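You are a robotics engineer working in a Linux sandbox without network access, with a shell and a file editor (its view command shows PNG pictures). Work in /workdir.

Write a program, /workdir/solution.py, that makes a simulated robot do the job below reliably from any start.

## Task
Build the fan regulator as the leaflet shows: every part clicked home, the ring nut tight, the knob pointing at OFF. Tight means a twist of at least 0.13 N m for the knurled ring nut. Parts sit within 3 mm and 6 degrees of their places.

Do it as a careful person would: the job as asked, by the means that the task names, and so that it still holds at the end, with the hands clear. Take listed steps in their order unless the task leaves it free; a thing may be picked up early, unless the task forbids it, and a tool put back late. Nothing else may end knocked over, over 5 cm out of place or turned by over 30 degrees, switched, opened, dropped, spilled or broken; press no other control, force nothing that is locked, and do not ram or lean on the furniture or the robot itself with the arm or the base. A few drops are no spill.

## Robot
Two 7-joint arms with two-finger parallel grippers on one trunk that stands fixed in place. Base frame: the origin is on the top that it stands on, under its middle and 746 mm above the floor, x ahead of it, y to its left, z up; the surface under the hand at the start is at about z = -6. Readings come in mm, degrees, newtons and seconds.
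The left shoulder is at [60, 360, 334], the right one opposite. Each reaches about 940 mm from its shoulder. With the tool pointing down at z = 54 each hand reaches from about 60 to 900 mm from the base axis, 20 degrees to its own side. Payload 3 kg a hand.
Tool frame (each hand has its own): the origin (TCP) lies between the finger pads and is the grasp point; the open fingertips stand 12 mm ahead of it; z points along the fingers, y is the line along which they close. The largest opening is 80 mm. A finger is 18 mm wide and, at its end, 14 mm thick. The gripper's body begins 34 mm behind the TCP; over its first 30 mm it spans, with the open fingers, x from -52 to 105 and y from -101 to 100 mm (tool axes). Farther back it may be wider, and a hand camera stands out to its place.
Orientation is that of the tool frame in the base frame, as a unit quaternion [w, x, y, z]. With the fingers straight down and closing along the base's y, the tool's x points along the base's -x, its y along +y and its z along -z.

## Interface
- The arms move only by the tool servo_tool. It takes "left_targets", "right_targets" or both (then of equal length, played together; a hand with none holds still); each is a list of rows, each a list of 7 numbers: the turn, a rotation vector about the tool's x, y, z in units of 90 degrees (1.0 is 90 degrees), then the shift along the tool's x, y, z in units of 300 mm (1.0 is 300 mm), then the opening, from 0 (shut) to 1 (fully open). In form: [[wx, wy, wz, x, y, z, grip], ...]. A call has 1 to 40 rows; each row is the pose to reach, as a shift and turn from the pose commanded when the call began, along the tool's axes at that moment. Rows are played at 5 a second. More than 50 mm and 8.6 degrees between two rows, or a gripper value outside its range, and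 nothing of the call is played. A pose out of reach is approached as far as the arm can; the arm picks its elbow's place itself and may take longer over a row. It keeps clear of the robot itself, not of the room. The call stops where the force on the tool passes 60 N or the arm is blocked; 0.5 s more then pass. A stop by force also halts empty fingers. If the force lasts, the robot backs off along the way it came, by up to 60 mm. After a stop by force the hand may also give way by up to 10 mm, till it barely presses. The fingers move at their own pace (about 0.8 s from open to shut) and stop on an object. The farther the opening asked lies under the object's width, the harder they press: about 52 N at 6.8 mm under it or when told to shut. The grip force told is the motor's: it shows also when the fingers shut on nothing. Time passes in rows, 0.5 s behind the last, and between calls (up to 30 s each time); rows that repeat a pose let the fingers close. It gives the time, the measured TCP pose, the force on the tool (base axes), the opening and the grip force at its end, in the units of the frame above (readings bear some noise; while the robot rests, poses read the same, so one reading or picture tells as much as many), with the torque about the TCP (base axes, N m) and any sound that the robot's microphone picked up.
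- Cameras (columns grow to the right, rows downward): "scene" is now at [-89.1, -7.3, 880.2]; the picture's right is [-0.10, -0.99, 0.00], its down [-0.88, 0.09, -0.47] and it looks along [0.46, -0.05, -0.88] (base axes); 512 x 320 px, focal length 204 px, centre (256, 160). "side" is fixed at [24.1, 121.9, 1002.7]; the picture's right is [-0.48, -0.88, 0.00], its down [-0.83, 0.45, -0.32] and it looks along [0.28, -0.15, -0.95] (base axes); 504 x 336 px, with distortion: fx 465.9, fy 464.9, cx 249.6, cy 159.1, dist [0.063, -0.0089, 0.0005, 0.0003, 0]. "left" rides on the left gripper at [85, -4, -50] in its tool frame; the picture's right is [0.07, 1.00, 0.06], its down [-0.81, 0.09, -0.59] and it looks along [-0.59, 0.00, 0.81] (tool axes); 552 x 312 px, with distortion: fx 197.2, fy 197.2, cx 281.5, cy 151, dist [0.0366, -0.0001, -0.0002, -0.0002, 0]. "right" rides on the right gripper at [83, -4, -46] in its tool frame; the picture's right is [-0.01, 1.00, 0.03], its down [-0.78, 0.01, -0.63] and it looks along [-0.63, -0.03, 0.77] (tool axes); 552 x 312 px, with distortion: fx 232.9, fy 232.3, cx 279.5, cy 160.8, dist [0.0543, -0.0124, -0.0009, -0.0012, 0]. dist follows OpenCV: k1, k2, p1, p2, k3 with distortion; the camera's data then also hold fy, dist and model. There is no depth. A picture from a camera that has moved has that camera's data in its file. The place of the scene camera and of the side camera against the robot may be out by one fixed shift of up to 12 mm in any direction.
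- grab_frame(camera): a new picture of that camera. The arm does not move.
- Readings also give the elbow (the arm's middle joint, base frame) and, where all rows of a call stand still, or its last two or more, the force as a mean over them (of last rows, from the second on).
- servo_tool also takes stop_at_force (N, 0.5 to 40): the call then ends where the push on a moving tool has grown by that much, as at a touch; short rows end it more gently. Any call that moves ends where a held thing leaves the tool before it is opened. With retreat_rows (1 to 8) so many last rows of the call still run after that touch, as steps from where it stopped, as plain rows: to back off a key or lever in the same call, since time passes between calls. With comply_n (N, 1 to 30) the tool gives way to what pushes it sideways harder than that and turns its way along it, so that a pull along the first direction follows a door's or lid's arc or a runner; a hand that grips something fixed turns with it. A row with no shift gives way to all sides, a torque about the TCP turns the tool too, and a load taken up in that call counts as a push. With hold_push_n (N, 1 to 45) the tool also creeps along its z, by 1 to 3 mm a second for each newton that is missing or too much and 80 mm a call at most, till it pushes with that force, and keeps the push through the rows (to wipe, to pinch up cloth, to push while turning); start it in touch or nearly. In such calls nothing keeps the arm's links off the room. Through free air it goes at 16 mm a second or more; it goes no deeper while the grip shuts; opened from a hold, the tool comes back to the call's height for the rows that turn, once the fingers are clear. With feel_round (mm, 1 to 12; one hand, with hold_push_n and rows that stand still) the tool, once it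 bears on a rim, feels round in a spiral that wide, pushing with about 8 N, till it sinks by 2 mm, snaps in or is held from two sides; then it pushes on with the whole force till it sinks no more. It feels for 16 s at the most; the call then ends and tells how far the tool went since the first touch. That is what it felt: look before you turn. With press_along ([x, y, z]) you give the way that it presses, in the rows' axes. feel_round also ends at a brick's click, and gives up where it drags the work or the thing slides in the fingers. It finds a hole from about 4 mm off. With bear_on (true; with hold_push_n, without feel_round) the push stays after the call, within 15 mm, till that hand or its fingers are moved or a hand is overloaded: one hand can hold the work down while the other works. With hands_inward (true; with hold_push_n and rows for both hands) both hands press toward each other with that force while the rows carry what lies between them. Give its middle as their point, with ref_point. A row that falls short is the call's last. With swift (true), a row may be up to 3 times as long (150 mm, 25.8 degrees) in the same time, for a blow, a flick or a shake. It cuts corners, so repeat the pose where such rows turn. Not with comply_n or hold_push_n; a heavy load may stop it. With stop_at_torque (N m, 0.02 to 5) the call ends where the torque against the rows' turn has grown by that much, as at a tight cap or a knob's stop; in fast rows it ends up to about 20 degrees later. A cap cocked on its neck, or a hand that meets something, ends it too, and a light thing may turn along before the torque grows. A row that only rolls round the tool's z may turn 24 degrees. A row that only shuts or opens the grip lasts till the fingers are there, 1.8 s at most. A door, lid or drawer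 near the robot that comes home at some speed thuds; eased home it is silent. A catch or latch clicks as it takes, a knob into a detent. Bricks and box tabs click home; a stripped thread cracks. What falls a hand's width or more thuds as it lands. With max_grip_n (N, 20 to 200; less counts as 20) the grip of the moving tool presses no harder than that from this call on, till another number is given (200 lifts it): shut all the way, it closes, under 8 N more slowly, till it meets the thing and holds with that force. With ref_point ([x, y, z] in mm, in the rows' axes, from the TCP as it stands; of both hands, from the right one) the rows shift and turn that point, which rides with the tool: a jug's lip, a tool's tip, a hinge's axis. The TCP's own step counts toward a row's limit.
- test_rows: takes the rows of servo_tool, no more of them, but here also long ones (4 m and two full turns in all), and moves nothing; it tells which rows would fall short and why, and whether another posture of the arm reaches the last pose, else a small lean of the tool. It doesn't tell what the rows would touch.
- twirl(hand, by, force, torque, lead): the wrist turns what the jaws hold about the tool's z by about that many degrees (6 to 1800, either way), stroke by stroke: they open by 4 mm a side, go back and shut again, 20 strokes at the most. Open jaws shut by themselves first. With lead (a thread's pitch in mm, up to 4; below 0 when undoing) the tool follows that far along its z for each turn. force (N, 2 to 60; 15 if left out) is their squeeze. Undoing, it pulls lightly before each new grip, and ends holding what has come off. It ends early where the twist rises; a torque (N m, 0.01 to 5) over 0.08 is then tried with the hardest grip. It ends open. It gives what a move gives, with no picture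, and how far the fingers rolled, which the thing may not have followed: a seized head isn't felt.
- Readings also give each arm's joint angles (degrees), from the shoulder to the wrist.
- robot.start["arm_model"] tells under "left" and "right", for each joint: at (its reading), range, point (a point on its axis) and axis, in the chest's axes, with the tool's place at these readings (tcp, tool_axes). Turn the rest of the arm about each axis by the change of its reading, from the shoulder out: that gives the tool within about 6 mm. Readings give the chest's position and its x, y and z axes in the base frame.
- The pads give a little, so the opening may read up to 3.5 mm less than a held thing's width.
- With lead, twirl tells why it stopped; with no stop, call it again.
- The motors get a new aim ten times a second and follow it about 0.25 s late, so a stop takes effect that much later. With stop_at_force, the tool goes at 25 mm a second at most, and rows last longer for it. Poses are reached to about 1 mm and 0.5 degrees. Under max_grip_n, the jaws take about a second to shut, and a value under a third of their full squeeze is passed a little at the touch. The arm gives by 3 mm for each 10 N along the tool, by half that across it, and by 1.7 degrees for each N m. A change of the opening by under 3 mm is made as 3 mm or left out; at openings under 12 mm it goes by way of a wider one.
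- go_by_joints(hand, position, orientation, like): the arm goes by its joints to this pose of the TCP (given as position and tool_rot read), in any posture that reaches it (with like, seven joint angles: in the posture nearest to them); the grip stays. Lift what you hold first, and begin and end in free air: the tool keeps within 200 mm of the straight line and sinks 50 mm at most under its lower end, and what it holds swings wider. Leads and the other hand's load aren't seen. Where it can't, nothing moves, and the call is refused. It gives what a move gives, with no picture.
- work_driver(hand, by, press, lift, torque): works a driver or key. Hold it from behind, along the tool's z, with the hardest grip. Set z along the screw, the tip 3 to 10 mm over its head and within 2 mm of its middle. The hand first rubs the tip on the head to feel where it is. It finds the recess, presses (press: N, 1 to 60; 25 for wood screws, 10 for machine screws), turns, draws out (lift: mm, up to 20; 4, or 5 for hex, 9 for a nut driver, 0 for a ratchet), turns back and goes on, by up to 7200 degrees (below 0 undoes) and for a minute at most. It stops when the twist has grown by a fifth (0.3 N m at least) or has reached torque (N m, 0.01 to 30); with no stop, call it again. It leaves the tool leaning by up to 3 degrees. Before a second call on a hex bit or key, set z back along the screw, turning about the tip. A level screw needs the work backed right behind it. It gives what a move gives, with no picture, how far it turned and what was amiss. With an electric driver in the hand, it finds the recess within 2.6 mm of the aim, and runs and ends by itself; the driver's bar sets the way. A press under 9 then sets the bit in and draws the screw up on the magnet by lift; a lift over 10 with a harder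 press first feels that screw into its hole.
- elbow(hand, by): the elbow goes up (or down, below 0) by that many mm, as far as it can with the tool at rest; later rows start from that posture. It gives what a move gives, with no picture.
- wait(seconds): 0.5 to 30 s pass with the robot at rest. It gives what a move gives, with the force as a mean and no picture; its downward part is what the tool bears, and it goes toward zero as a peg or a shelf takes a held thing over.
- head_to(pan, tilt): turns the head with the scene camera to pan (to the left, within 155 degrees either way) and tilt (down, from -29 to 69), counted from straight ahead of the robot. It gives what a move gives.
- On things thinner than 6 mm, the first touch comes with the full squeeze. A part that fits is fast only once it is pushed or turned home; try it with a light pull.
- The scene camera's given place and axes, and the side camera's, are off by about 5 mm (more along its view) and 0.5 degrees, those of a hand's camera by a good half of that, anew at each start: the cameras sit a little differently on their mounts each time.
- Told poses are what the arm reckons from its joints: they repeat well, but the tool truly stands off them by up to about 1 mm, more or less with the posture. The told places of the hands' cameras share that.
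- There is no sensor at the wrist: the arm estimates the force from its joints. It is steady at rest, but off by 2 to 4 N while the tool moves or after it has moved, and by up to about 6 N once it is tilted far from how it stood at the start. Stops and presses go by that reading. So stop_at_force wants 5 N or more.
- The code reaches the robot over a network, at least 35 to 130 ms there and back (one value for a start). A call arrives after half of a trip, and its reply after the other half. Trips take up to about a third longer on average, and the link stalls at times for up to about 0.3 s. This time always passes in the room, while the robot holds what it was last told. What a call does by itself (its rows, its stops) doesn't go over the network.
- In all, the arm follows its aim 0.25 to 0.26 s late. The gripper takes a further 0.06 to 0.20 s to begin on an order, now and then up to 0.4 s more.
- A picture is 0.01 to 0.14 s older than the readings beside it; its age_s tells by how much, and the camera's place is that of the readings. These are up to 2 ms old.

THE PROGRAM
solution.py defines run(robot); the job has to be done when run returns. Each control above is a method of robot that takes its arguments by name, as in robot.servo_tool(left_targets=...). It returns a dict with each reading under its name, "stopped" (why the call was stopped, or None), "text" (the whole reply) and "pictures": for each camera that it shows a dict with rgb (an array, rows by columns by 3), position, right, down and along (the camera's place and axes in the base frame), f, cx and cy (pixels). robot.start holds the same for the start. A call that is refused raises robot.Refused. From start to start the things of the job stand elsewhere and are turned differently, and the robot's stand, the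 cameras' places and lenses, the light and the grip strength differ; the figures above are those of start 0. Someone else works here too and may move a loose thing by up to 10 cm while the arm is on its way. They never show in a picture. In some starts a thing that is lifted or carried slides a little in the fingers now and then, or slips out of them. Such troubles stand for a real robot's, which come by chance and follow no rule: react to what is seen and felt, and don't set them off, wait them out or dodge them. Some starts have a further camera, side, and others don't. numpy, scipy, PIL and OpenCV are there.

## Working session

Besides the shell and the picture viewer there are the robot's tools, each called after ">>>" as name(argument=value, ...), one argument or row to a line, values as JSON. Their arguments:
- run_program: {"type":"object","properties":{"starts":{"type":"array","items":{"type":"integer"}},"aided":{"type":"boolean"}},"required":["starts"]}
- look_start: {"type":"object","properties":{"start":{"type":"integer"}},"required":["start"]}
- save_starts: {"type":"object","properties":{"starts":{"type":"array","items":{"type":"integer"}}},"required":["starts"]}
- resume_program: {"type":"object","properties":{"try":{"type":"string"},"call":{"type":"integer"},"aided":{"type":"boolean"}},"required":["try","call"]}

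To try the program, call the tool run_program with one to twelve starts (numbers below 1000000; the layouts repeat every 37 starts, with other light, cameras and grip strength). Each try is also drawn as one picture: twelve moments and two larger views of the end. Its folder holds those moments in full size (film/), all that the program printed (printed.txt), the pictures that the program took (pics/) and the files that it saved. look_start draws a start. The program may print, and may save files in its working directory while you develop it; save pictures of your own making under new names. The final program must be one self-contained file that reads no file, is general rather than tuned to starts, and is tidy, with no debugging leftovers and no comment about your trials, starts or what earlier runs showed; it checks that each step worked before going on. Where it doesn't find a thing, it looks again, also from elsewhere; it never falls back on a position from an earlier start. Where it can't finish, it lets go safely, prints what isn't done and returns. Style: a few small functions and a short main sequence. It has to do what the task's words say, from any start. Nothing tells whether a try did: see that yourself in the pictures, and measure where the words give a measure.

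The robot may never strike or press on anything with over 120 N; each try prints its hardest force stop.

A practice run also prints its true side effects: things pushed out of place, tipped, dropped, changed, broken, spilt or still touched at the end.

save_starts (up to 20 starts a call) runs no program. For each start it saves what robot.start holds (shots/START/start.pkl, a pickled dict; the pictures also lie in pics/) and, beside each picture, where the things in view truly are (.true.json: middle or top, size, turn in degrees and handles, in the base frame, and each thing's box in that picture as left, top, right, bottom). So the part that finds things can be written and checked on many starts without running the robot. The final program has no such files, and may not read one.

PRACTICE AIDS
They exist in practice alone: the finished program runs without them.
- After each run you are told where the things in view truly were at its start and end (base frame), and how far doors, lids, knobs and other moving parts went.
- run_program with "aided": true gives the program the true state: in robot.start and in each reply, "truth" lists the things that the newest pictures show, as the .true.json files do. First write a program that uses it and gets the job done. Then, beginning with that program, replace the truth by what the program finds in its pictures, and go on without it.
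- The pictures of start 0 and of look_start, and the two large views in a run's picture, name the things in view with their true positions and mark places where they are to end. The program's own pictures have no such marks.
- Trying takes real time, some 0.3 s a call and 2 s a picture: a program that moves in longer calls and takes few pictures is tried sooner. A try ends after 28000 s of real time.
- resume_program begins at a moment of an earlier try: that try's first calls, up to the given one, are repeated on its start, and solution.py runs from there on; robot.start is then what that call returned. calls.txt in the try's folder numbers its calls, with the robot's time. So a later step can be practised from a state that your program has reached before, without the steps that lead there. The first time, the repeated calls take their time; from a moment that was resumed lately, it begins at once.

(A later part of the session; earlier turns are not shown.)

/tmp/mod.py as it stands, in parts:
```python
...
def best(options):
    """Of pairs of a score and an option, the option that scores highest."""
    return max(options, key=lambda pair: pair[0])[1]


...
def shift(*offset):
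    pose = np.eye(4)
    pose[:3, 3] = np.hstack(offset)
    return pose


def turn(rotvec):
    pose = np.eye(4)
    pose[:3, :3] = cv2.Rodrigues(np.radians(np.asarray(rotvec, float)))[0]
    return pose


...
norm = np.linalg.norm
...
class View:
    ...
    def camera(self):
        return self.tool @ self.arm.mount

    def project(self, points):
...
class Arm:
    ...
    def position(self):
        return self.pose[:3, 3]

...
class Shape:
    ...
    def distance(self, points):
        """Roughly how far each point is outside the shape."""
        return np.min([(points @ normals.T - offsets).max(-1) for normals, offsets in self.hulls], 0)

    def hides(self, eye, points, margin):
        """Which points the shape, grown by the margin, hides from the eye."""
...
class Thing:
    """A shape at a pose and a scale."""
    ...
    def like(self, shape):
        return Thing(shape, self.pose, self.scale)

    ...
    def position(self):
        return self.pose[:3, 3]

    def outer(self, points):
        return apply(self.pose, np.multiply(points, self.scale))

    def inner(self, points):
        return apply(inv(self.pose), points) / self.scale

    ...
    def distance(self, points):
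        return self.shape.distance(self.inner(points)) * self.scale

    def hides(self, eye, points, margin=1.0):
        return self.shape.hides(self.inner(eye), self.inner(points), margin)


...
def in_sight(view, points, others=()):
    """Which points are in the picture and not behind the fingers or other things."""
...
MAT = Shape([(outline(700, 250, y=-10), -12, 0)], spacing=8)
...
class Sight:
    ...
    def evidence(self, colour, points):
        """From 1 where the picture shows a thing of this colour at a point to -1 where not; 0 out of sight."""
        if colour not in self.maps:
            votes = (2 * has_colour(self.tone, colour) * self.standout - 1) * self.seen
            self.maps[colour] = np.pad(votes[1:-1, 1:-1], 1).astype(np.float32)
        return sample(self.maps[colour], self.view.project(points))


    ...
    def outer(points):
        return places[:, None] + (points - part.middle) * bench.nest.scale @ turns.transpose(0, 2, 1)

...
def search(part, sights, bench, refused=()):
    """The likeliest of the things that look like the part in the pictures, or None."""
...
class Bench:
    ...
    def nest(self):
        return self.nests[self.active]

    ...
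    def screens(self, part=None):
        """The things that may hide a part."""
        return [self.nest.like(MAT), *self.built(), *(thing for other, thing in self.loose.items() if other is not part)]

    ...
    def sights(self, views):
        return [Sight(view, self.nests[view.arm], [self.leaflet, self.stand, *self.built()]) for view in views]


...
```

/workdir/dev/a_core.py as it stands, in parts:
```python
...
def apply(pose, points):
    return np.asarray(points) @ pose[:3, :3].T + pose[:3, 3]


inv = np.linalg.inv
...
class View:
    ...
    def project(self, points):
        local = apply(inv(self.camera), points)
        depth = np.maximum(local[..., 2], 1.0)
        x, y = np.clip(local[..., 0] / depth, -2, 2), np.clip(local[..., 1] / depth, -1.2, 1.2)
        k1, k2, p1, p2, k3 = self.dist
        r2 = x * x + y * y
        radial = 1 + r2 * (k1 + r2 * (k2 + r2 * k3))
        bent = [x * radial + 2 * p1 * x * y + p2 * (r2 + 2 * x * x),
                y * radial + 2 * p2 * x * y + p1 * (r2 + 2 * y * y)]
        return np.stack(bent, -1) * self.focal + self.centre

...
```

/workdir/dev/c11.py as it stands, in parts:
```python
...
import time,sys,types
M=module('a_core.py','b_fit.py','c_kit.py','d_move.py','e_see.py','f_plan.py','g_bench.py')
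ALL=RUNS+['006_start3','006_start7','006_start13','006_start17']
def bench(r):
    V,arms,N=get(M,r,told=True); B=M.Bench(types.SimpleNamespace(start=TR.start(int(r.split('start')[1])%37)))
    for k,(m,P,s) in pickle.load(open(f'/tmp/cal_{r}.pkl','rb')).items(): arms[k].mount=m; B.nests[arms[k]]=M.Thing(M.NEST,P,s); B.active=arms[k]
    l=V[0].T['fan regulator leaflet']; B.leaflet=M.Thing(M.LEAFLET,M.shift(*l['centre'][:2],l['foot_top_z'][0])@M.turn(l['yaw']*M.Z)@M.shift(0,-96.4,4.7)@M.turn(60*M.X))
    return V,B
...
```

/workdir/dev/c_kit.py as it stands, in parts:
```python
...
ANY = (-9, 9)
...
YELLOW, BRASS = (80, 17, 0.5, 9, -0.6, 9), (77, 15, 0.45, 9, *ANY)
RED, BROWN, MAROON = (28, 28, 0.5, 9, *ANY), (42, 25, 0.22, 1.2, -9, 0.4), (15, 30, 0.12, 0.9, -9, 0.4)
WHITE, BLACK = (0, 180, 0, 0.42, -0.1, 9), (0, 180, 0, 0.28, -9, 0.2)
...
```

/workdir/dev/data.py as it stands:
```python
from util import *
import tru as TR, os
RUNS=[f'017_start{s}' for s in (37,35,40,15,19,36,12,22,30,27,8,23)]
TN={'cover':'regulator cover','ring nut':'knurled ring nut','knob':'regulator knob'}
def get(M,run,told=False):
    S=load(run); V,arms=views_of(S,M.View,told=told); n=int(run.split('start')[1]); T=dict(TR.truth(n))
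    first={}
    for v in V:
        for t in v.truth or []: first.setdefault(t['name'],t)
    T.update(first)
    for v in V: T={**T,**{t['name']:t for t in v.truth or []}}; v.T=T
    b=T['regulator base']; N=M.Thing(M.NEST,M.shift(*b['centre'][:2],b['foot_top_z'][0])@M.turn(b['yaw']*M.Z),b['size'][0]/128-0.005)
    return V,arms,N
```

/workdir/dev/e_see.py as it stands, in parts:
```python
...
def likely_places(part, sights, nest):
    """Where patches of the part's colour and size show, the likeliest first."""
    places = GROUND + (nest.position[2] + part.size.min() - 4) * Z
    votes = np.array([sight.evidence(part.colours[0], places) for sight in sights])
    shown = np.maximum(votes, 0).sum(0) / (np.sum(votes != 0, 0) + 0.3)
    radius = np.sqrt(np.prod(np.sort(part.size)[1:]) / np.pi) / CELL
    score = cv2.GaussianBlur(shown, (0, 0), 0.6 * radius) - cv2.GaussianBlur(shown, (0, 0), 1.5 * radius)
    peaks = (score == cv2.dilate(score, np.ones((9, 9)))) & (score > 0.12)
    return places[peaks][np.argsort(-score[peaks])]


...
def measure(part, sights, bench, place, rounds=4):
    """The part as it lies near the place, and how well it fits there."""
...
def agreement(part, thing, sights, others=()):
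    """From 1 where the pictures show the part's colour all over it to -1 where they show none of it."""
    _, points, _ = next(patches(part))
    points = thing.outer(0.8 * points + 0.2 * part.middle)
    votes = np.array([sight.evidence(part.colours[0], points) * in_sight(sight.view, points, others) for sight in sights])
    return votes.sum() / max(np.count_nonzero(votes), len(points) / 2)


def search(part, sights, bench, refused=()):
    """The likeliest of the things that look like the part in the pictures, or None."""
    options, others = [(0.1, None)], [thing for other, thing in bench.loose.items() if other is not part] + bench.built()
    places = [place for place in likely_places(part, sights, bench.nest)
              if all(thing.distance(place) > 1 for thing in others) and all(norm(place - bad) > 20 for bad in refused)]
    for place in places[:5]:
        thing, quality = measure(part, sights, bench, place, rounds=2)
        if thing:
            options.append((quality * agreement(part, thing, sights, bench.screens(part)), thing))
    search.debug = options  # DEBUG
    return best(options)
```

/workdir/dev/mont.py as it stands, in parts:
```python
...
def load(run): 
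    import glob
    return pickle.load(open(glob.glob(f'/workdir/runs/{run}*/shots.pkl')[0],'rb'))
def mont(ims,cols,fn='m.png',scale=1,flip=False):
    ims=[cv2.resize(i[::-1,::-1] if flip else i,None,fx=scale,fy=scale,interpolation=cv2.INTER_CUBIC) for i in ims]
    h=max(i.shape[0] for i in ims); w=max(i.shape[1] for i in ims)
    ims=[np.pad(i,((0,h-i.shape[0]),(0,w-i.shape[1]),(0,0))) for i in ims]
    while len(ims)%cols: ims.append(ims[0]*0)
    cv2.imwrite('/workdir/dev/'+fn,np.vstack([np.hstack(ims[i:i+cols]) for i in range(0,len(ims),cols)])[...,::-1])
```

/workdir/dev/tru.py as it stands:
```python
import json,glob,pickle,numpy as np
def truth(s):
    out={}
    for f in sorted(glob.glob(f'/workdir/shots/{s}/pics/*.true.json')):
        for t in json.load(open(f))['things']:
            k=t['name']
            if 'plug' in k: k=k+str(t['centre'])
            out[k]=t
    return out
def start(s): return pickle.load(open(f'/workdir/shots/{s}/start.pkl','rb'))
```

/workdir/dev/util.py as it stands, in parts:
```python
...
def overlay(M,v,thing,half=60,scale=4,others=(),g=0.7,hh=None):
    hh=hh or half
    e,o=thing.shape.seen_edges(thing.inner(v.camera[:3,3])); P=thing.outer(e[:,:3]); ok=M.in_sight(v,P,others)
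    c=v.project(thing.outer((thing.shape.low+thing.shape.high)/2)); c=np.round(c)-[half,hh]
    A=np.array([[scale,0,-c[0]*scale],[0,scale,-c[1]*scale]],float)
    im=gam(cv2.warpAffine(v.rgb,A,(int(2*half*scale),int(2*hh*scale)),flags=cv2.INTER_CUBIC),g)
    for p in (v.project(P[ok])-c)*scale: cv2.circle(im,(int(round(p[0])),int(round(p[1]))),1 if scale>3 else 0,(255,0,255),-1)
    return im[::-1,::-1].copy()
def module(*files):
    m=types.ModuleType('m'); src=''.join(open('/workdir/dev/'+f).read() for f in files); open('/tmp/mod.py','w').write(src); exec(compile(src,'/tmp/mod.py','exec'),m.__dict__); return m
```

View /workdir/start0/pics/000_side.png

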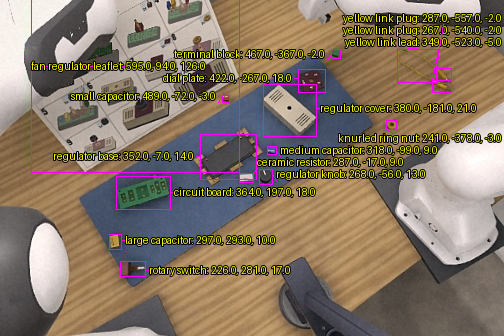

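```bash
cd /workdir/dev && cat > c12.py <<'E'
from c11 import *
ims=[]
cases=eval(sys.argv[1])
for r,name in cases:
    r=[x for x in ALL if x.endswith('start%d'%r)][0]
    V,B=bench(r); vs=[v for v in V if v.tag=='survey']; S=B.sights(vs); p=getattr(M,name)
    for o in M.PARTS:
        if o.size.prod()>p.size.prod():
            T=vs[-1].T[TN.get(o.name,o.name)]; B.loose[o]=M.Thing(o.shape,M.shift(T['centre'])@M.turn(T['yaw']*M.Z)@M.turn((T['tilt']>45)*90*M.Y)@M.shift(0,0,-o.shape.high[2]/2))
    M.search(p,S,B); T=vs[-1].T[TN.get(p.name,p.name)]
    opts=sorted(M.search.debug[1:],key=lambda o:-o[0])[:3]
    row=[]
    for sc,th in opts:
        vv=sorted([v for v in vs if M.in_sight(v,th.position[None])[0]],key=lambda v:np.linalg.norm(v.camera[:3,3]-th.position))
        e=np.linalg.norm(th.outer(p.middle)-T['centre'])
        print(r,name,round(sc,2),th.position,B.nest.inner(th.position),len(vv),'err %.0f'%e)
        for v in (vv*2)[:2]:
            im=overlay(M,v,th,30,3); cv2.putText(im,'%s %d %s'%(r[9:],sc*100,'OK' if e<10 else ''),(2,14),0,.5,(0,255,0)); row.append(im)
    ims+=row+[row[0]*0]*(6-len(row))
mont(ims,6)
E
python c12.py "[(40,'NUT'),(30,'NUT'),(8,'NUT'),(3,'NUT'),(15,'NUT'),(17,'NUT')]"
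```

```text
017_start40 NUT 0.83 [ 136.3  -500.41    3.13] [ 579.01 -164.11   -4.12] 1 err 247
017_start40 NUT 0.73 [248.4  608.37   1.25] [-578.51 -168.29   -6.07] 2 err 882
017_start40 NUT 0.65 [ 220.14 -271.46    6.31] [ 333.42 -102.28   -0.82] 4 err 1
017_start30 NUT 0.84 [118.73 576.31   5.06] [-608.55 -130.85   -2.44] 1 err 892
017_start30 NUT 0.83 [175.43 511.16   7.32] [-529.71  -82.88   -0.02] 1 err 811
017_start30 NUT 0.75 [ 291.34 -457.54    3.39] [ 511.41 -135.5    -4.23] 2 err 175
017_start8 NUT 0.83 [309.66 581.12  -2.22] [-567.83 -147.87   -5.18] 2 err 859
017_start8 NUT 0.56 [ 170.32 -441.25    0.4 ] [510.71 -55.49  -2.43] 1 err 202
017_start8 NUT 0.47 [301.73 514.12   2.04] [-497.43 -140.58   -0.71] 4 err 787
006_start3 NUT 0.8 [ 138.91 -498.66    4.16] [ 576.69 -164.12   -3.41] 1 err 245
006_start3 NUT 0.79 [249.54 606.08   5.12] [-576.25 -165.07   -2.41] 2 err 880
006_start3 NUT 0.69 [ 220.63 -270.67    7.  ] [ 332.6  -103.47   -0.46] 3 err 1
017_start15 NUT 0.75 [ 192.21 -491.97    6.19] [535.97 -86.01   1.05] 1 err 140
017_start15 NUT 0.75 [ 185.6  -539.      6.68] [586.7  -83.64   1.57] 1 err 186
017_start15 NUT 0.68 [ 183.92 -350.32   -6.46] [ 388.75 -122.8   -12.49] 2 err 1
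006_start17 NUT 0.67 [ 342.43 -390.09    4.5 ] [597.59 -95.46  -0.76] 2 err 216
006_start17 NUT 0.52 [193.49 676.76   6.96] [-570.37  -64.49    1.9 ] 1 err 858
006_start17 NUT 0.21 [ 287.85 -347.48    5.25] [ 542.28 -146.27    0.05] 4 err 173
```

View /workdir/dev/m.png

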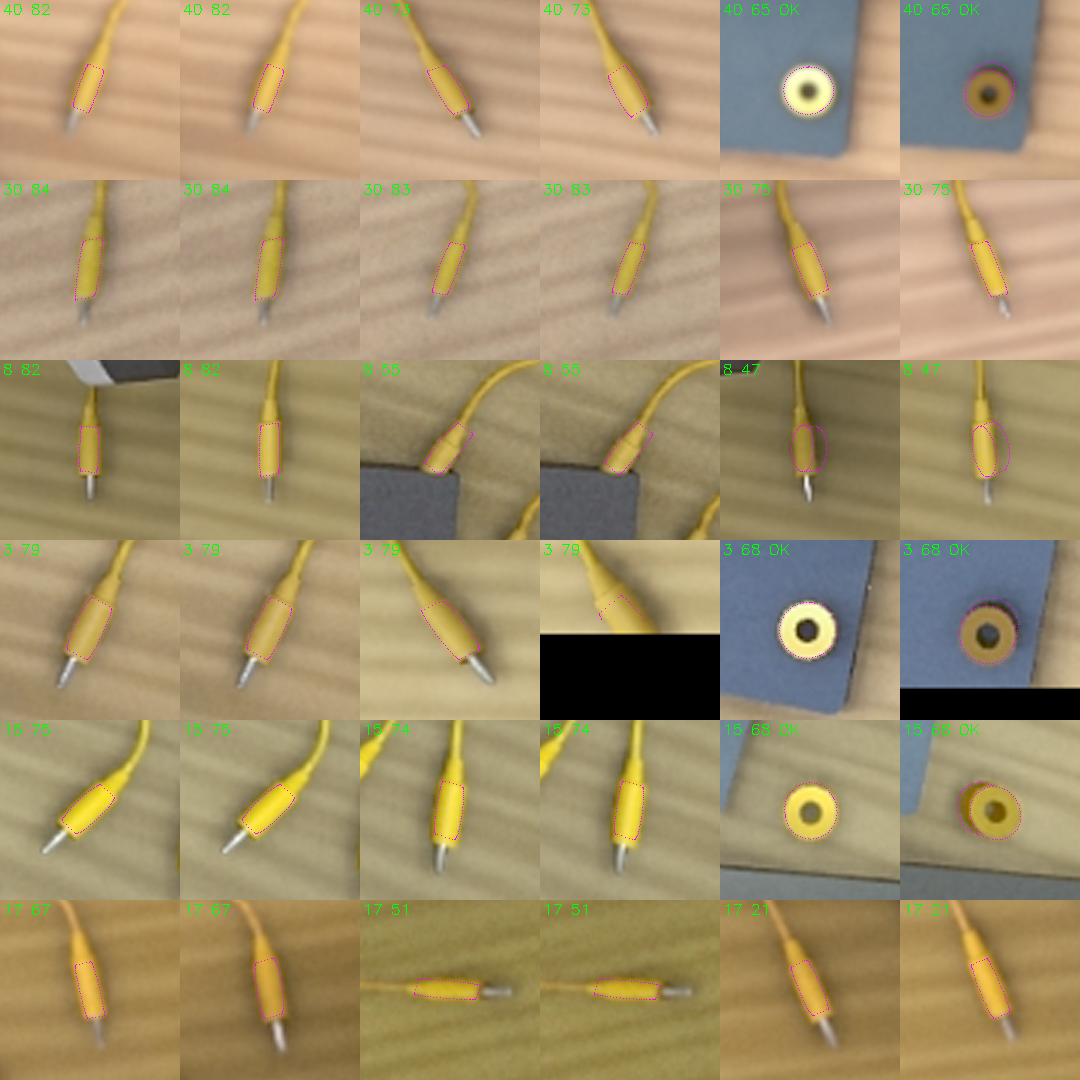

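```bash
cd /workdir/dev && python - <<'E'
from data import *
import collections
M=module('a_core.py')
D=collections.defaultdict(list)
for s in range(37):
    T=TR.truth(s); b=T['regulator base']; N=M.shift(*b['centre'][:2],b['foot_top_z'][0])@M.turn(b['yaw']*M.Z); sc=b['size'][0]/128
    for k,t in T.items(): D[t['name']].append(np.r_[M.apply(M.inv(N),t['centre'])[:2]/sc,t['centre'][:2]])
for k,v in D.items():
    v=np.array(v); print('%-26s'%k,len(v),'|x|',abs(v[:,0]).min().round(),abs(v[:,0]).max().round(),'y',v[:,1].min().round(),v[:,1].max().round(),'base',v[:,2:].min(0),v[:,2:].max(0))
E
python c12.py "[(19,'COVER'),(19,'KNOB'),(8,'KNOB'),(15,'KNOB'),(35,'LARGE'),(30,'TERMINAL'),(17,'MEDIUM'),(17,'SMALL')]"
```

```text
dial plate                 37 |x| 278.0 293.0 y 43.0 57.0 base [ 316. -359.] [461. -81.]
circuit board              37 |x| 208.0 221.0 y 35.0 45.0 base [334. 117.] [458. 386.]
rotary switch              37 |x| 0.0 390.0 y -167.0 96.0 base [ 183. -192.] [429. 525.]
large capacitor            37 |x| 28.0 393.0 y -167.0 147.0 base [168.  -1.] [534. 501.]
medium capacitor           37 |x| 0.0 336.0 y -119.0 157.0 base [ 183. -276.] [505. 380.]
small capacitor            37 |x| 6.0 333.0 y -129.0 140.0 base [ 217. -304.] [502. 342.]
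ceramic resistor           37 |x| 3.0 416.0 y -177.0 147.0 base [ 164. -353.] [479.  92.]
terminal block             36 |x| 5.0 401.0 y -173.0 150.0 base [ 144. -381.] [472. 228.]
regulator cover            37 |x| 21.0 218.0 y -53.0 110.0 base [ 310. -241.] [471. 122.]
knurled ring nut           35 |x| 241.0 421.0 y -166.0 -47.0 base [ 107. -386.] [325. -98.]
regulator knob             37 |x| 24.0 237.0 y -173.0 -74.0 base [ 149. -244.] [302. 120.]
fan regulator leaflet      37 |x| 2.0 102.0 y 230.0 277.0 base [ 555. -159.] [622. 218.]
yellow link lead           19 |x| 494.0 574.0 y -106.0 -3.0 base [ 130. -571.] [413. 687.]
regulator base             37 |x| 0.0 0.0 y -0.0 0.0 base [306. -90.] [380. 181.]
yellow link plug           21 |x| 473.0 595.0 y -183.0 -55.0 base [  63. -607.] [ 342. -388.]
regulator kit board        32 |x| 0.0 1.0 y -11.0 -9.0 base [296. -91.] [371. 166.]
017_start19 COVER 0.12 [ 396.7  -145.64    4.34] [171.81  25.16   0.09] 5 err 167
017_start19 COVER 0.11 [523.93 190.84  11.48] [-156.21  180.62    7.29] 3 err 428
017_start19 COVER 0.05 [  74.85 -338.66   -2.8 ] [ 339.64 -314.32   -7.12] 2 err 266
017_start19 KNOB 0.07 [ 147.11 -406.39    7.26] [ 413.66 -247.17    3.03] 2 err 364
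017_start19 KNOB 0.07 [351.74 -14.82  33.8 ] [36.56 -9.37 29.82] 5 err 158
017_start19 KNOB 0.05 [357.36  68.57  33.8 ] [-46.85   3.1   29.81] 4 err 203
017_start8 KNOB 0.32 [ 579.67 -608.82    7.62] [588.14 402.05   5.14] 1 err 737
017_start8 KNOB 0.24 [144.71 -14.74  -2.51] [  80.02 -179.74   -5.49] 3 err 2
017_start8 KNOB 0.13 [ 565.   -224.94    8.39] [198.57 298.79   5.95] 1 err 463
017_start15 KNOB 0.72 [ 79.22 685.86   4.28] [-679.43 -438.22   -1.  ] 1 err 818
017_start15 KNOB 0.6 [ 230.89 -116.71    4.72] [ 133.94 -119.75   -0.53] 4 err 1
017_start15 KNOB 0.28 [464.64 676.02  14.9 ] [-745.49  -31.22   10.36] 1 err 830
017_start35 LARGE 0.22 [ 146.06 -516.8    -0.86] [ 544.19 -167.26   -5.73] 1 err 844
017_start35 LARGE 0.19 [ 184.63 -254.38    5.15] [ 271.68 -156.72    0.45] 3 err 613
017_start35 LARGE 0.13 [ 203.03 -556.27   -3.39] [ 578.26 -104.68   -8.33] 2 err 858
017_start30 TERMINAL 0.5 [354.39 206.76  21.44] [-176.84   50.7    15.07] 6 err 475
017_start30 TERMINAL 0.46 [ 466.6  -257.92   10.5 ] [332.78  85.07   3.37] 4 err 1
017_start30 TERMINAL 0.05 [312.42 281.49  13.12] [-263.12   19.97    6.17] 4 err 559
006_start17 MEDIUM 0.06 [461.55 125.44   4.04] [ 67.29 123.95  -1.26] 3 err 11
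006_start17 SMALL 0.26 [446.89 -85.57  19.17] [290.43  70.61  15.16] 3 err 361
006_start17 SMALL 0.25 [446.56 -77.46  18.27] [281.69  71.71  14.18] 3 err 362
006_start17 SMALL 0.08 [405.15 280.11  18.21] [-108.26   91.19   14.12] 3 err 8
```

View /workdir/dev/m.png

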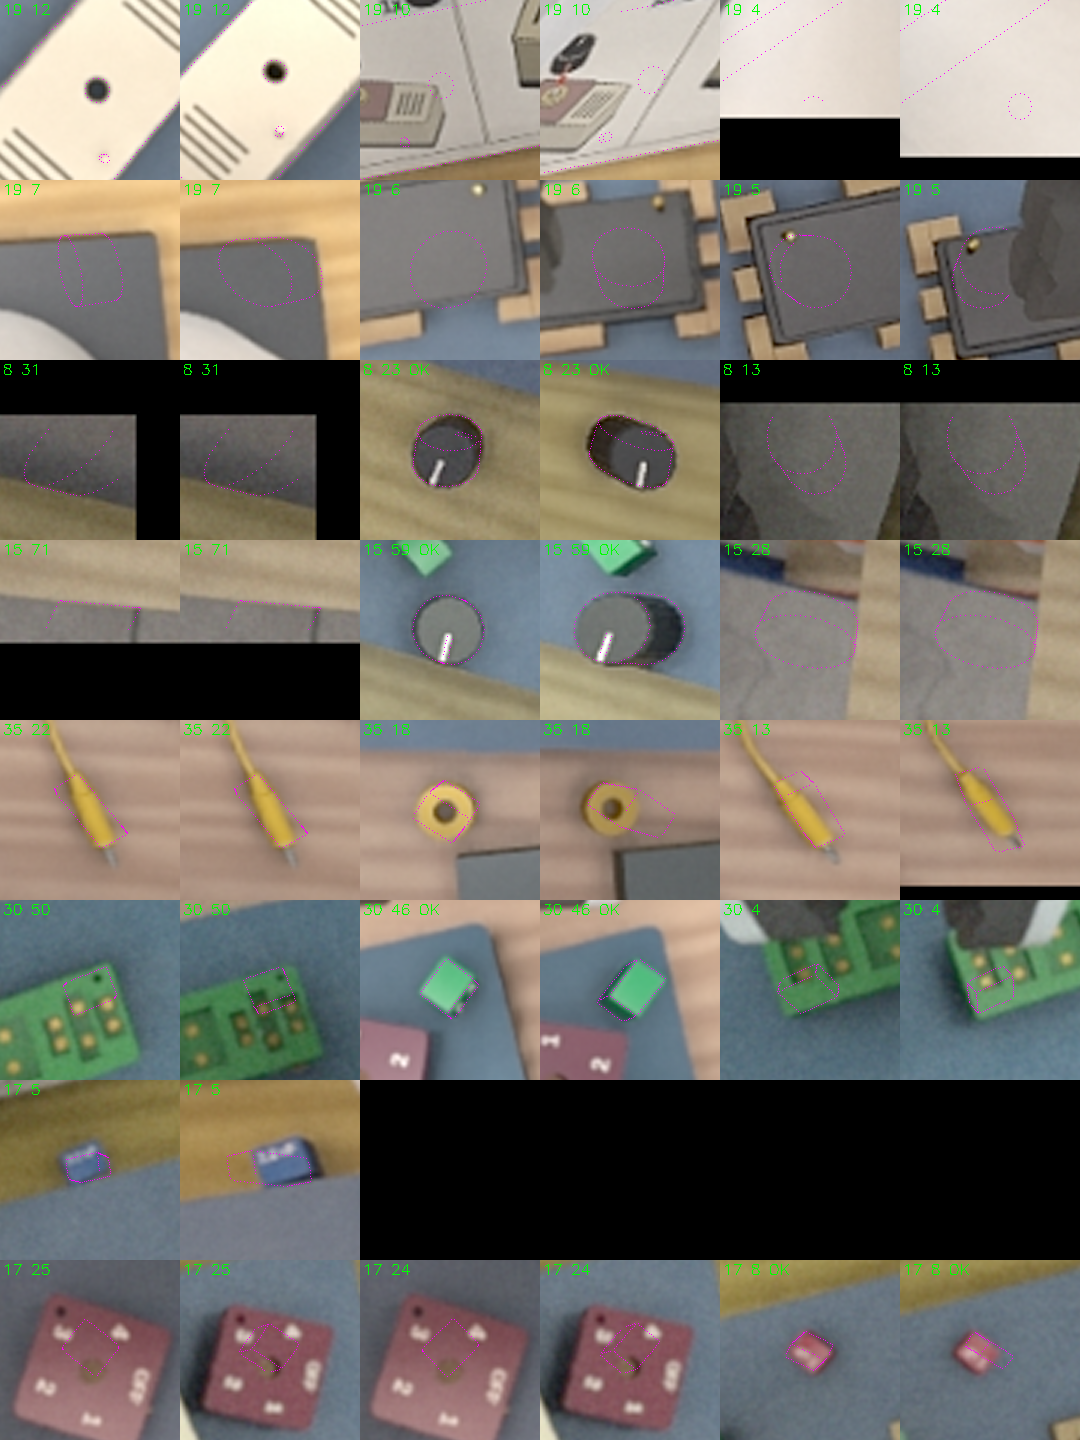

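```bash
cd /workdir/dev && python - <<'E'
s=open('e_see.py').read()
i=s.index("def search(")
s=s[:i]+'''def plausibility(part, place, bench):
    """One for a place on or beside the mat; less far from it, or over another thing."""
    beyond = bench.nest.like(MAT).distance(place) - 75
    over = any(thing.hides(place + 99 * Z, np.array([place - 99 * Z]))[0] for thing in bench.screens(part)[1:])
    return np.exp(-max(beyond, 0) / 50) * (0.3 if over else 1)


def search(part, sights, bench, refused=()):
    """The likeliest of the things that look like the part in the pictures, or None."""
    places = [(score * plausibility(part, place, bench), place) for score, place in likely_places(part, sights, bench.nest)
              if all(norm(place - bad) > 20 for bad in refused)]
    options = [(0.02, None)]
    for _, place in sorted(places, key=lambda pair: -pair[0])[:4]:
        thing, quality = measure(part, sights, bench, place, rounds=2)
        if thing:
            options.append((quality * agreement(part, thing, sights, bench.screens(part))
                            * plausibility(part, thing.outer(part.middle), bench), thing))
    search.debug = options  # DEBUG
    return best(options)
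'''
s=s.replace('''    """Where patches of the part's colour and size show, the likeliest first."""''','''    """Scores and places of the patches that have the part's colour and size."""''').replace("    return places[peaks][np.argsort(-score[peaks])]","    return zip(score[peaks], places[peaks])")
open('e_see.py','w').write(s)
E
export OMP_NUM_THREADS=1; python c11.py 0 >/tmp/o0 2>&1 & python c11.py 1 >/tmp/o1 2>&1; wait; cat /tmp/o0 /tmp/o1; python - <<'E'
from data import *
for r in ('017_start19','017_start35','006_start17'):
    S=load(r); print(r,[(s['tag'][:3],s['side'][0]) for s in S])
E
```

```text
37 leaf 0.20 2 cov 61/4 cir 56/0 kno 65/11 rot 61/0 dia 63/0 lar 68/10 cer 71/18 rin 83/5 med 70/0 ter 75/11 sma 64/0 21s
40 leaf 0.80 1 cov 59/3 cir 51/0 kno 53/0 rot 57/8 dia 73/0 lar 70/1 cer 78/19 rin 65/5 med 24/0 ERR10 ter 52/15 sma 47/0 23s
19 leaf 0.23 1 cov 12/11 ERR167 cir 50/0 kno 16/7 ERR375 rot 50/24 dia 70/0 lar 35/9 cer 71/15 rin 86/9 med 47/0 ter 62/10 sma 74/2 24s
12 leaf 0.77 1 cov 75/7 cir 59/0 kno 60/11 rot 55/25 dia 78/0 lar 55/15 cer 68/14 rin 95/9 med 54/0 ter 75/14 sma 69/0 24s
30 leaf 0.50 3 cov 46/9 cir 48/0 kno 19/15 rot 38/6 dia 44/0 lar 51/5 cer 57/15 rin 63/15 med 43/0 ERR5 ter 45/14 sma 21/0 25s
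8 leaf 0.47 6 cov 64/7 cir 61/0 kno 24/8 rot 55/0 dia 55/0 lar 55/2 cer 65/16 rin 37/13 med 60/0 ter 83/8 sma 63/0 23s
3 leaf 0.69 2 cov 67/14 cir 49/0 ERR4 kno 61/0 rot 43/0 dia 49/0 lar 46/9 cer 76/19 rin 69/6 med 45/0 ter 75/4 sma 22/0 20s
13 leaf 0.64 1 cov 59/13 cir 48/0 kno 64/7 rot 60/1 dia 64/1 lar 68/2 cer 74/20 rin 68/6 med 25/0 ERR4 ter 65/10 sma 40/0 22s
35 leaf 0.24 2 cov 54/2 cir 23/0 kno 64/23 rot 40/2 dia 50/0 lar 19/3 ERR613 cer 69/17 rin 19/8 med 51/0 ter 70/7 sma 46/0 22s
15 leaf 0.67 0 cov 54/0 cir 59/0 kno 60/14 rot 65/15 dia 31/0 lar 70/29 cer 77/20 rin 68/11 med 43/0 ter 63/5 sma 65/0 22s
36 leaf 0.21 6 cov 60/5 cir 37/0 ERR4 kno 43/11 rot 55/19 dia 48/8 lar 75/9 cer 56/13 rin 34/15 med 52/0 ter 60/13 sma 54/4 25s
22 leaf 0.74 2 cov 72/14 cir 32/0 ERR7 kno 41/10 ERR4 rot 65/22 dia 56/0 lar 65/6 cer 67/19 rin 62/18 ERR89 med 32/0 ter 62/13 sma 51/2 25s
27 leaf 0.52 4 cov 61/1 cir 52/0 kno 60/28 rot 62/12 dia 52/0 lar 55/4 cer 71/25 rin 64/14 med 63/0 ter 67/12 sma 62/0 22s
23 leaf 0.15 6 cov 53/1 cir 49/0 kno 32/4 rot 36/1 dia 61/0 lar 32/12 cer 61/15 rin 71/14 med 40/0 ter 70/8 sma 51/0 25s
7 leaf 0.68 1 cov 50/3 cir 49/0 kno 59/4 rot 57/26 dia 19/0 lar 63/5 cer 68/5 rin 57/13 med 42/0 ter 67/11 sma 60/0 23s
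17 leaf 0.92 1 cov 70/15 cir 53/0 kno 60/0 rot 46/20 dia 58/0 lar 81/13 cer 72/17 rin 17/11 ERR334 med 6/0 ERR11 ter 65/14 sma 8/8 ERR8 24s
017_start19 [('sur', 'r'), ('sur', 'r'), ('sur', 'r'), ('sur', 'r'), ('nes', 'r'), ('nes', 'r'), ('nes', 'r'), ('nes', 'r'), ('nes', 'r'), ('nes', 'r'), ('nes', 'r'), ('sma', 'r'), ('sma', 'r'), ('sma', 'r'), ('lar', 'r'), ('cov', 'r'), ('cov', 'r'), ('cov', 'r'), ('dia', 'r'), ('dia', 'r'), ('dia', 'r'), ('rin', 'r'), ('rin', 'r'), ('rin', 'r'), ('kno', 'r'), ('kno', 'r'), ('kno', 'r'), ('sur', 'l'), ('sur', 'l'), ('sur', 'l'), ('sur', 'l'), ('nes', 'l'), ('nes', 'l'), ('nes', 'l'), ('nes', 'l'), ('nes', 'l'), ('nes', 'l'), ('nes', 'l'), ('lea', 'l'), ('lea', 'l'), ('cir', 'l'), ('cir', 'l'), ('cir', 'l'), ('rot', 'l'), ('rot', 'l'), ('rot', 'l'), ('med', 'l'), ('med', 'l'), ('med', 'l'), ('ter', 'l'), ('ter', 'l'), ('ter', 'l')]
017_start35 [('sur', 'r'), ('sur', 'r'), ('sur', 'r'), ('sur', 'r'), ('nes', 'r'), ('nes', 'r'), ('nes', 'r'), ('nes', 'r'), ('nes', 'r'), ('nes', 'r'), ('nes', 'r'), ('lea', 'r'), ('lea', 'r'), ('ter', 'r'), ('ter', 'r'), ('ter', 'r'), ('cer', 'r'), ('cer', 'r'), ('cer', 'r'), ('cov', 'r'), ('cov', 'r'), ('cov', 'r'), ('dia', 'r'), ('dia', 'r'), ('dia', 'r'), ('kno', 'r'), ('kno', 'r'), ('kno', 'r'), ('sur', 'l'), ('sur', 'l'), ('sur', 'l'), ('sur', 'l'), ('nes', 'l'), ('nes', 'l'), ('nes', 'l'), ('nes', 'l'), ('nes', 'l'), ('nes', 'l'), ('nes', 'l'), ('cir', 'l'), ('cir', 'l'), ('cir', 'l'), ('rot', 'l'), ('rot', 'l'), ('rot', 'l'), ('sma', 'l'), ('sma', 'l'), ('sma', 'l'), ('med', 'l'), ('med', 'l'), ('med', 'l'), ('lar', 'l'), ('lar', 'l'), ('lar', 'l'), ('rin', 'l'), ('rin', 'l')]
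006_start17 [('sur', 'l'), ('sur', 'l'), ('sur', 'l'), ('sur', 'l'), ('sur', 'r'), ('sur', 'r'), ('sur', 'r'), ('sur', 'r'), ('nes', 'l'), ('nes', 'l'), ('nes', 'l'), ('nes', 'l'), ('nes', 'l'), ('nes', 'l'), ('nes', 'l'), ('nes', 'l'), ('cir', 'l'), ('cir', 'l'), ('cir', 'l'), ('sma', 'l'), ('sma', 'l'), ('sma', 'l'), ('med', 'l'), ('med', 'l'), ('med', 'l'), ('cer', 'l'), ('cer', 'l'), ('cer', 'l'), ('cov', 'l'), ('cov', 'l'), ('cov', 'l'), ('dia', 'l'), ('dia', 'l'), ('dia', 'l'), ('rin', 'l'), ('rin', 'l'), ('rin', 'l'), ('kno', 'l'), ('kno', 'l'), ('kno', 'l'), ('nes', 'r'), ('nes', 'r'), ('nes', 'r'), ('nes', 'r'), ('nes', 'r'), ('nes', 'r'), ('nes', 'r'), ('rot', 'r'), ('rot', 'r'), ('rot', 'r'), ('ter', 'r'), ('ter', 'r'), ('ter', 'r')]
```

```bash
cd /workdir/dev && cat > c13.py <<'E'
from c11 import *
ims=[]
for r,name in eval(sys.argv[1]):
    r=[x for x in ALL if x.endswith('start%d'%r)][0]
    V,B=bench(r); vs=[v for v in V if v.tag=='survey']; S=B.sights(vs); p=getattr(M,name); T=vs[-1].T[TN.get(p.name,p.name)]; c=np.array(T['centre'],float); print(r,name,c,B.nest.inner(c))
    row=[]
    for s in S:
        if M.in_sight(s.view,c[None])[0]:
            s.evidence(p.colours[0],c[None]); u=s.view.project(c); A=np.array([[2,0,90-2*u[0]],[0,2,90-2*u[1]]])
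            row+=[gam(cv2.warpAffine(s.view.rgb,A,(180,180)),.8),cv2.warpAffine(np.repeat(((s.maps[p.colours[0]]+1)*127).astype(np.uint8)[...,None],3,2),A,(180,180))]
    ims+=(row+[np.zeros((180,180,3),np.uint8)]*8)[:8]
mont(ims,8)
E
python c13.py "[(35,'LARGE'),(17,'NUT'),(17,'MEDIUM'),(17,'SMALL'),(30,'KNOB'),(30,'SMALL')]"
```

```text
017_start35 LARGE [534. 238.  -2.] [-270.12  146.2    -6.91]
006_start17 NUT [ 292. -177.    4.] [ 360.62 -111.41   -1.3 ]
006_start17 MEDIUM [467. 119.  -2.] [ 75.15 128.63  -7.81]
006_start17 SMALL [401. 277.   9.] [-105.66   86.2     4.12]
017_start30 KNOB [199. -56.   9.] [  71.86 -160.34    1.77]
017_start30 SMALL [381.  79.  11.] [-37.49  55.68   3.91]
```

View /workdir/dev/m.png

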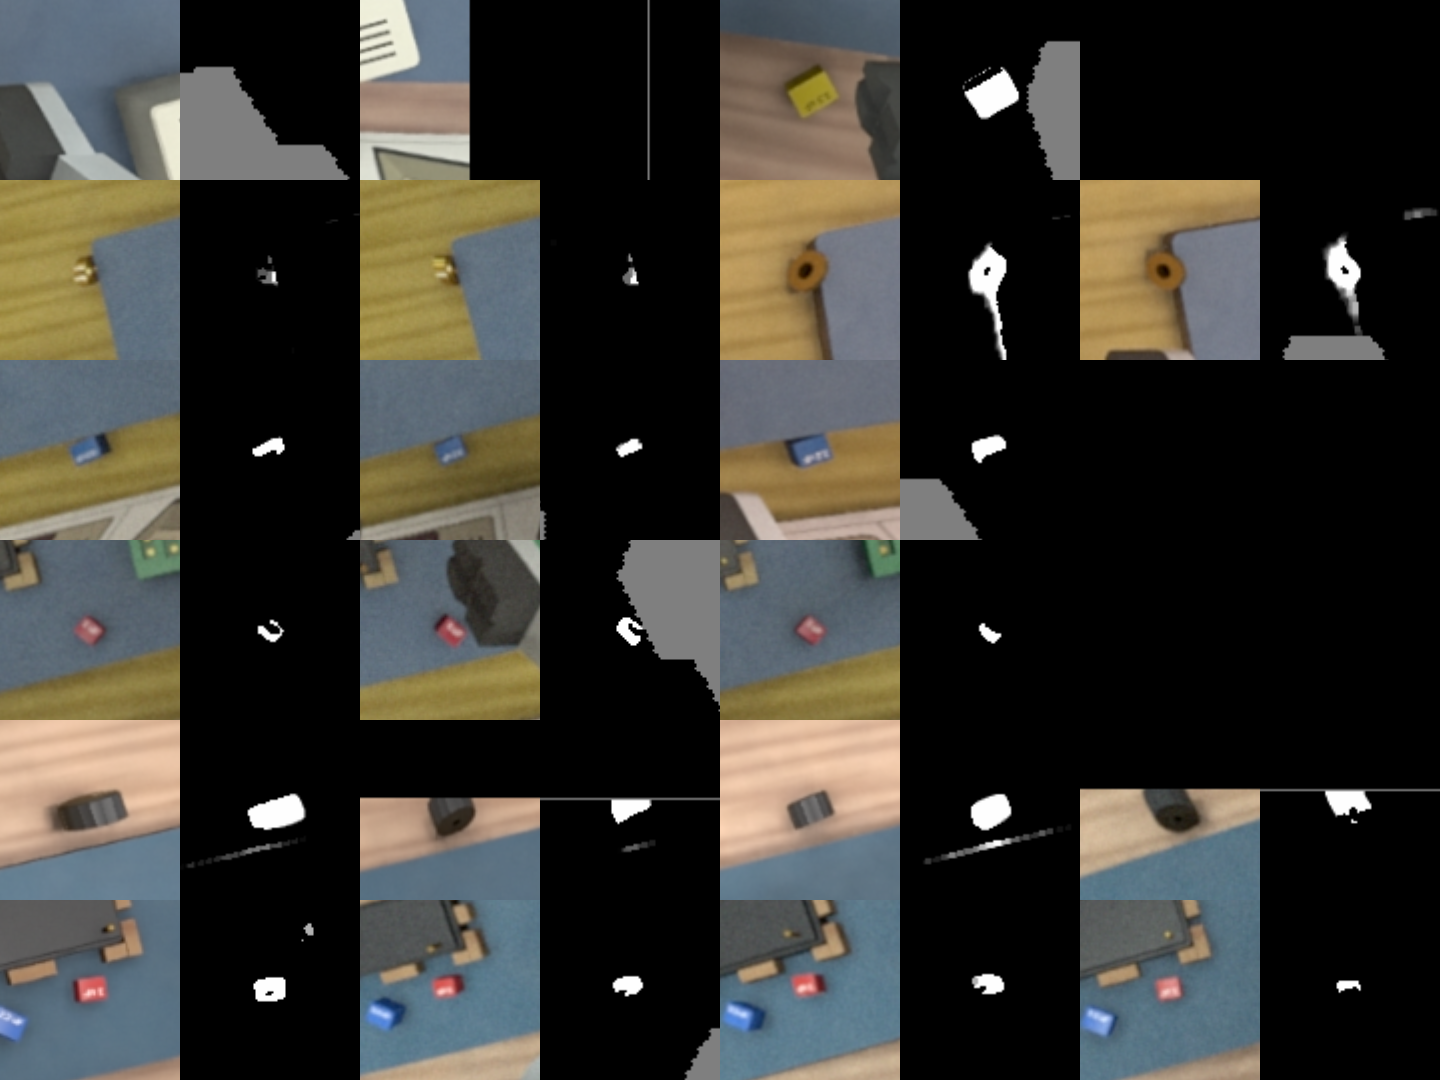

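```bash
cd /workdir/dev && python - <<'E'
import tru as TR,numpy as np
np.set_printoptions(suppress=True,precision=3)
D=np.array([[p['f'],*p['dist']] for s in range(37) for k,p in TR.start(s)['pictures'].items() if k in('left','right')]); print(D.min(0),D.max(0)); print(TR.start(35)['pictures']['right']['dist'],TR.start(35)['pictures']['right']['f'])
s=open('a_core.py').read()
s=s.replace("        r2 = x * x + y * y\n","        r2 = np.minimum(x * x + y * y, 1.3 * np.sum((self.centre / self.focal) ** 2))\n")
open('a_core.py','w').write(s)
s=open('c_kit.py').read()
s=s.replace("(28, 28, 0.5, 9, *ANY)","(25, 29, 0.4, 9, *ANY)")
open('c_kit.py','w').write(s)
E
export OMP_NUM_THREADS=1; python c11.py 0 >/tmp/o0 2>&1 & python c11.py 1 >/tmp/o1 2>&1; wait; cat /tmp/o0 /tmp/o1; cat c7.py
```

```text
[178.3     0.02   -0.035  -0.002  -0.002   0.   ] [241.2     0.096   0.011   0.003   0.002   0.   ]
[ 0.038 -0.033  0.001 -0.001  0.   ] 230.7
37 leaf 0.89 2 cov 61/4 cir 56/0 kno 65/11 rot 61/0 dia 63/0 lar 68/10 cer 71/19 rin 83/5 med 70/0 ter 75/11 sma 60/0 21s
40 leaf 0.80 1 cov 59/3 cir 51/0 kno 53/0 rot 57/8 dia 73/0 lar 70/1 cer 78/19 rin 65/5 med 24/0 ERR10 ter 52/15 sma 65/0 24s
19 leaf 0.54 1 cov 12/11 ERR167 cir 50/0 kno 16/8 ERR375 rot 50/24 dia 70/0 lar 62/9 cer 71/15 rin 86/9 med 47/0 ter 62/10 sma 82/3 26s
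12 leaf 0.77 1 cov 75/7 cir 59/0 kno 60/11 rot 55/25 dia 78/0 lar 55/15 cer 68/14 rin 95/9 med 54/0 ter 75/14 sma 73/1 28s
30 leaf 0.50 3 cov 46/9 cir 48/0 kno 19/15 rot 38/6 dia 44/0 lar 51/5 cer 57/15 rin 63/15 med 43/0 ERR5 ter 45/14 sma 43/5 30s
8 leaf 0.47 6 cov 64/7 cir 61/0 kno 24/8 rot 55/0 dia 55/0 lar 55/2 cer 65/16 rin 37/13 med 60/0 ter 83/8 sma 71/4 25s
3 leaf 0.69 2 cov 67/14 cir 49/0 ERR4 kno 61/0 rot 43/0 dia 49/0 lar 46/9 cer 76/19 rin 69/6 med 45/0 ter 75/4 sma 36/0 25s
13 leaf 0.64 1 cov 59/13 cir 48/0 kno 64/7 rot 60/1 dia 64/1 lar 68/2 cer 74/20 rin 68/6 med 25/0 ERR4 ter 65/10 sma 53/4 27s
35 leaf 0.62 2 cov 54/13 cir 51/0 kno 64/23 rot 40/2 dia 50/0 lar 47/19 cer 69/17 rin 67/12 med 51/0 ter 70/15 sma 67/0 23s
15 leaf 0.67 0 cov 54/0 cir 59/0 kno 60/14 rot 65/15 dia 31/0 lar 70/29 cer 77/20 rin 68/11 med 43/0 ter 63/5 sma 72/0 23s
36 leaf 0.41 6 cov 60/5 cir 37/0 ERR4 kno 43/11 rot 55/19 dia 48/8 lar 75/9 cer 56/13 rin 34/15 med 52/0 ter 60/13 sma 54/6 26s
22 leaf 0.74 2 cov 72/14 cir 32/0 ERR7 kno 41/10 ERR4 rot 65/22 dia 56/0 lar 65/6 cer 67/19 rin 62/18 ERR89 med 32/0 ter 62/13 sma 71/3 26s
27 leaf 0.52 4 cov 61/1 cir 52/0 kno 60/28 rot 62/12 dia 52/0 lar 55/4 cer 71/25 rin 64/14 med 63/0 ter 67/12 sma 71/0 25s
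23 leaf 0.41 6 cov 53/8 cir 49/0 kno 32/10 rot 55/1 dia 61/0 lar 69/12 cer 61/15 rin 71/14 med 40/0 ter 70/8 sma 66/4 29s
7 leaf 0.68 1 cov 50/3 cir 49/0 kno 59/4 rot 57/26 dia 19/0 lar 63/5 cer 68/5 rin 57/13 med 42/0 ter 67/11 sma 66/0 26s
17 leaf 0.92 1 cov 70/15 cir 53/0 kno 60/0 rot 46/20 dia 58/0 lar 81/13 cer 72/17 rin 17/11 ERR334 med 6/0 ERR11 ter 65/14 sma 59/9 29s
from c5 import *
class B:
    def __init__(s,N): s.nest=N
    def floor(s,P,part):
        L=s.nest.inner(P)*[1,1,0]; z=np.where(M.MAT.distance(L-6*M.Z)<-1,0,-12)
        if part in (M.BOARD,M.DIAL): z=np.where(M.RESTS.distance(L+6*M.Z)<0,12,z)
        return s.nest.position[2]+z*s.nest.scale
    def screens(s,p): return [s.nest.like(M.MAT)]
def calibrated(r):
    V,arms,N=get(M,r,told=True); f=f'/tmp/cal_{r}.pkl'
    if not os.path.exists(f):
        d={}
        for k,a in arms.items():
            n,q=M.fit(N,[v for v in V if v.tag=='nest' and v.arm is a],[5,5,5,0,0,2,.03,5,3,5,.4,.4,.4],(16,8,5,3,2,1.5,1.5)); d[k]=(a.mount,n.pose,n.scale)
        pickle.dump(d,open(f,'wb'))
    for k,(m,P,s) in pickle.load(open(f,'rb')).items(): arms[k].mount=m; arms[k].nest=M.Thing(M.NEST,P,s)
    return V,arms,N
ALL=RUNS+['006_start3','006_start7','006_start13','006_start17']
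if __name__=='__main__':
  res={}
  for name in sys.argv[1].split(','):
    p=getattr(M,name); out=[]; t=time.time()
    for r in ALL:
        V,arms,N=calibrated(r); vs=[v for v in V if v.tag==p.name]
        if not vs: continue
        N=vs[0].arm.nest; S=[M.Sight(v,N,clutter(V,N)) for v in vs]; T=vs[-1].T[TN.get(p.name,p.name)]; c=np.array(T['centre'])
        P,sc=M.likely_places(p,S,N); d=np.linalg.norm((P-c)[:,:2],axis=1)
        th,q=M.measure(p,S,B(N),P[d<45][0] if (d<45).any() else c)
        if th is None: out.append(r[9:]+':NONE'); continue
        e=th.outer(p.shape.high[2]/2*M.Z)-c; tilt=M.angle_between(th.pose[:3,2],M.Z); te=min(abs(tilt-T['tilt']),abs(180-tilt-T['tilt']))
        mg=''
        if len(p.marks):
            M.the_right_way_round(p,th,vs,[]); sc=M.the_right_way_round.debug; o=sc[1:] if len(sc)<9 else np.r_[sc[4:45],sc[48:]]; mg='[%.0f,%.0f]'%(sc[0]*100,o.max()*100)
            if not p.small and abs(M.wrap(M.bearing(th.pose[:3,0])-T['yaw']))>3 or p is M.KNOB and (abs(tilt-T['tilt'])>5 or tilt<5 and abs(M.wrap(M.bearing(th.pose[:3,0])-T['yaw']))>3): mg+='YAW%.0f'%M.wrap(M.bearing(th.pose[:3,0])-T['yaw']); te=99
        bad=np.linalg.norm(e)>2 or te>4
        res[r,name]=th.pose,th.scale
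        out.append('%s:%.2f%s'%(r[9:],q,('t' if M.levelled(p,th)[1]>.1 else '')+mg)+(' (%d views, err %s tilt %.0f/%d)'%(len(vs),e,tilt,T['tilt']) if bad else ''))
        if bad or q<.45: ims+=[overlay(M,v,th,*((41,2) if p.small and p is not M.SWITCH else (82,1))) for v in vs]
    print(name,*out,'%.1fs'%((time.time()-t)/16))
  old=pickle.load(open('/tmp/poses.pkl','rb')) if os.path.exists('/tmp/poses.pkl') else {}; pickle.dump({**old,**res},open('/tmp/poses.pkl','wb'))
  if ims: mont(ims,12)
```

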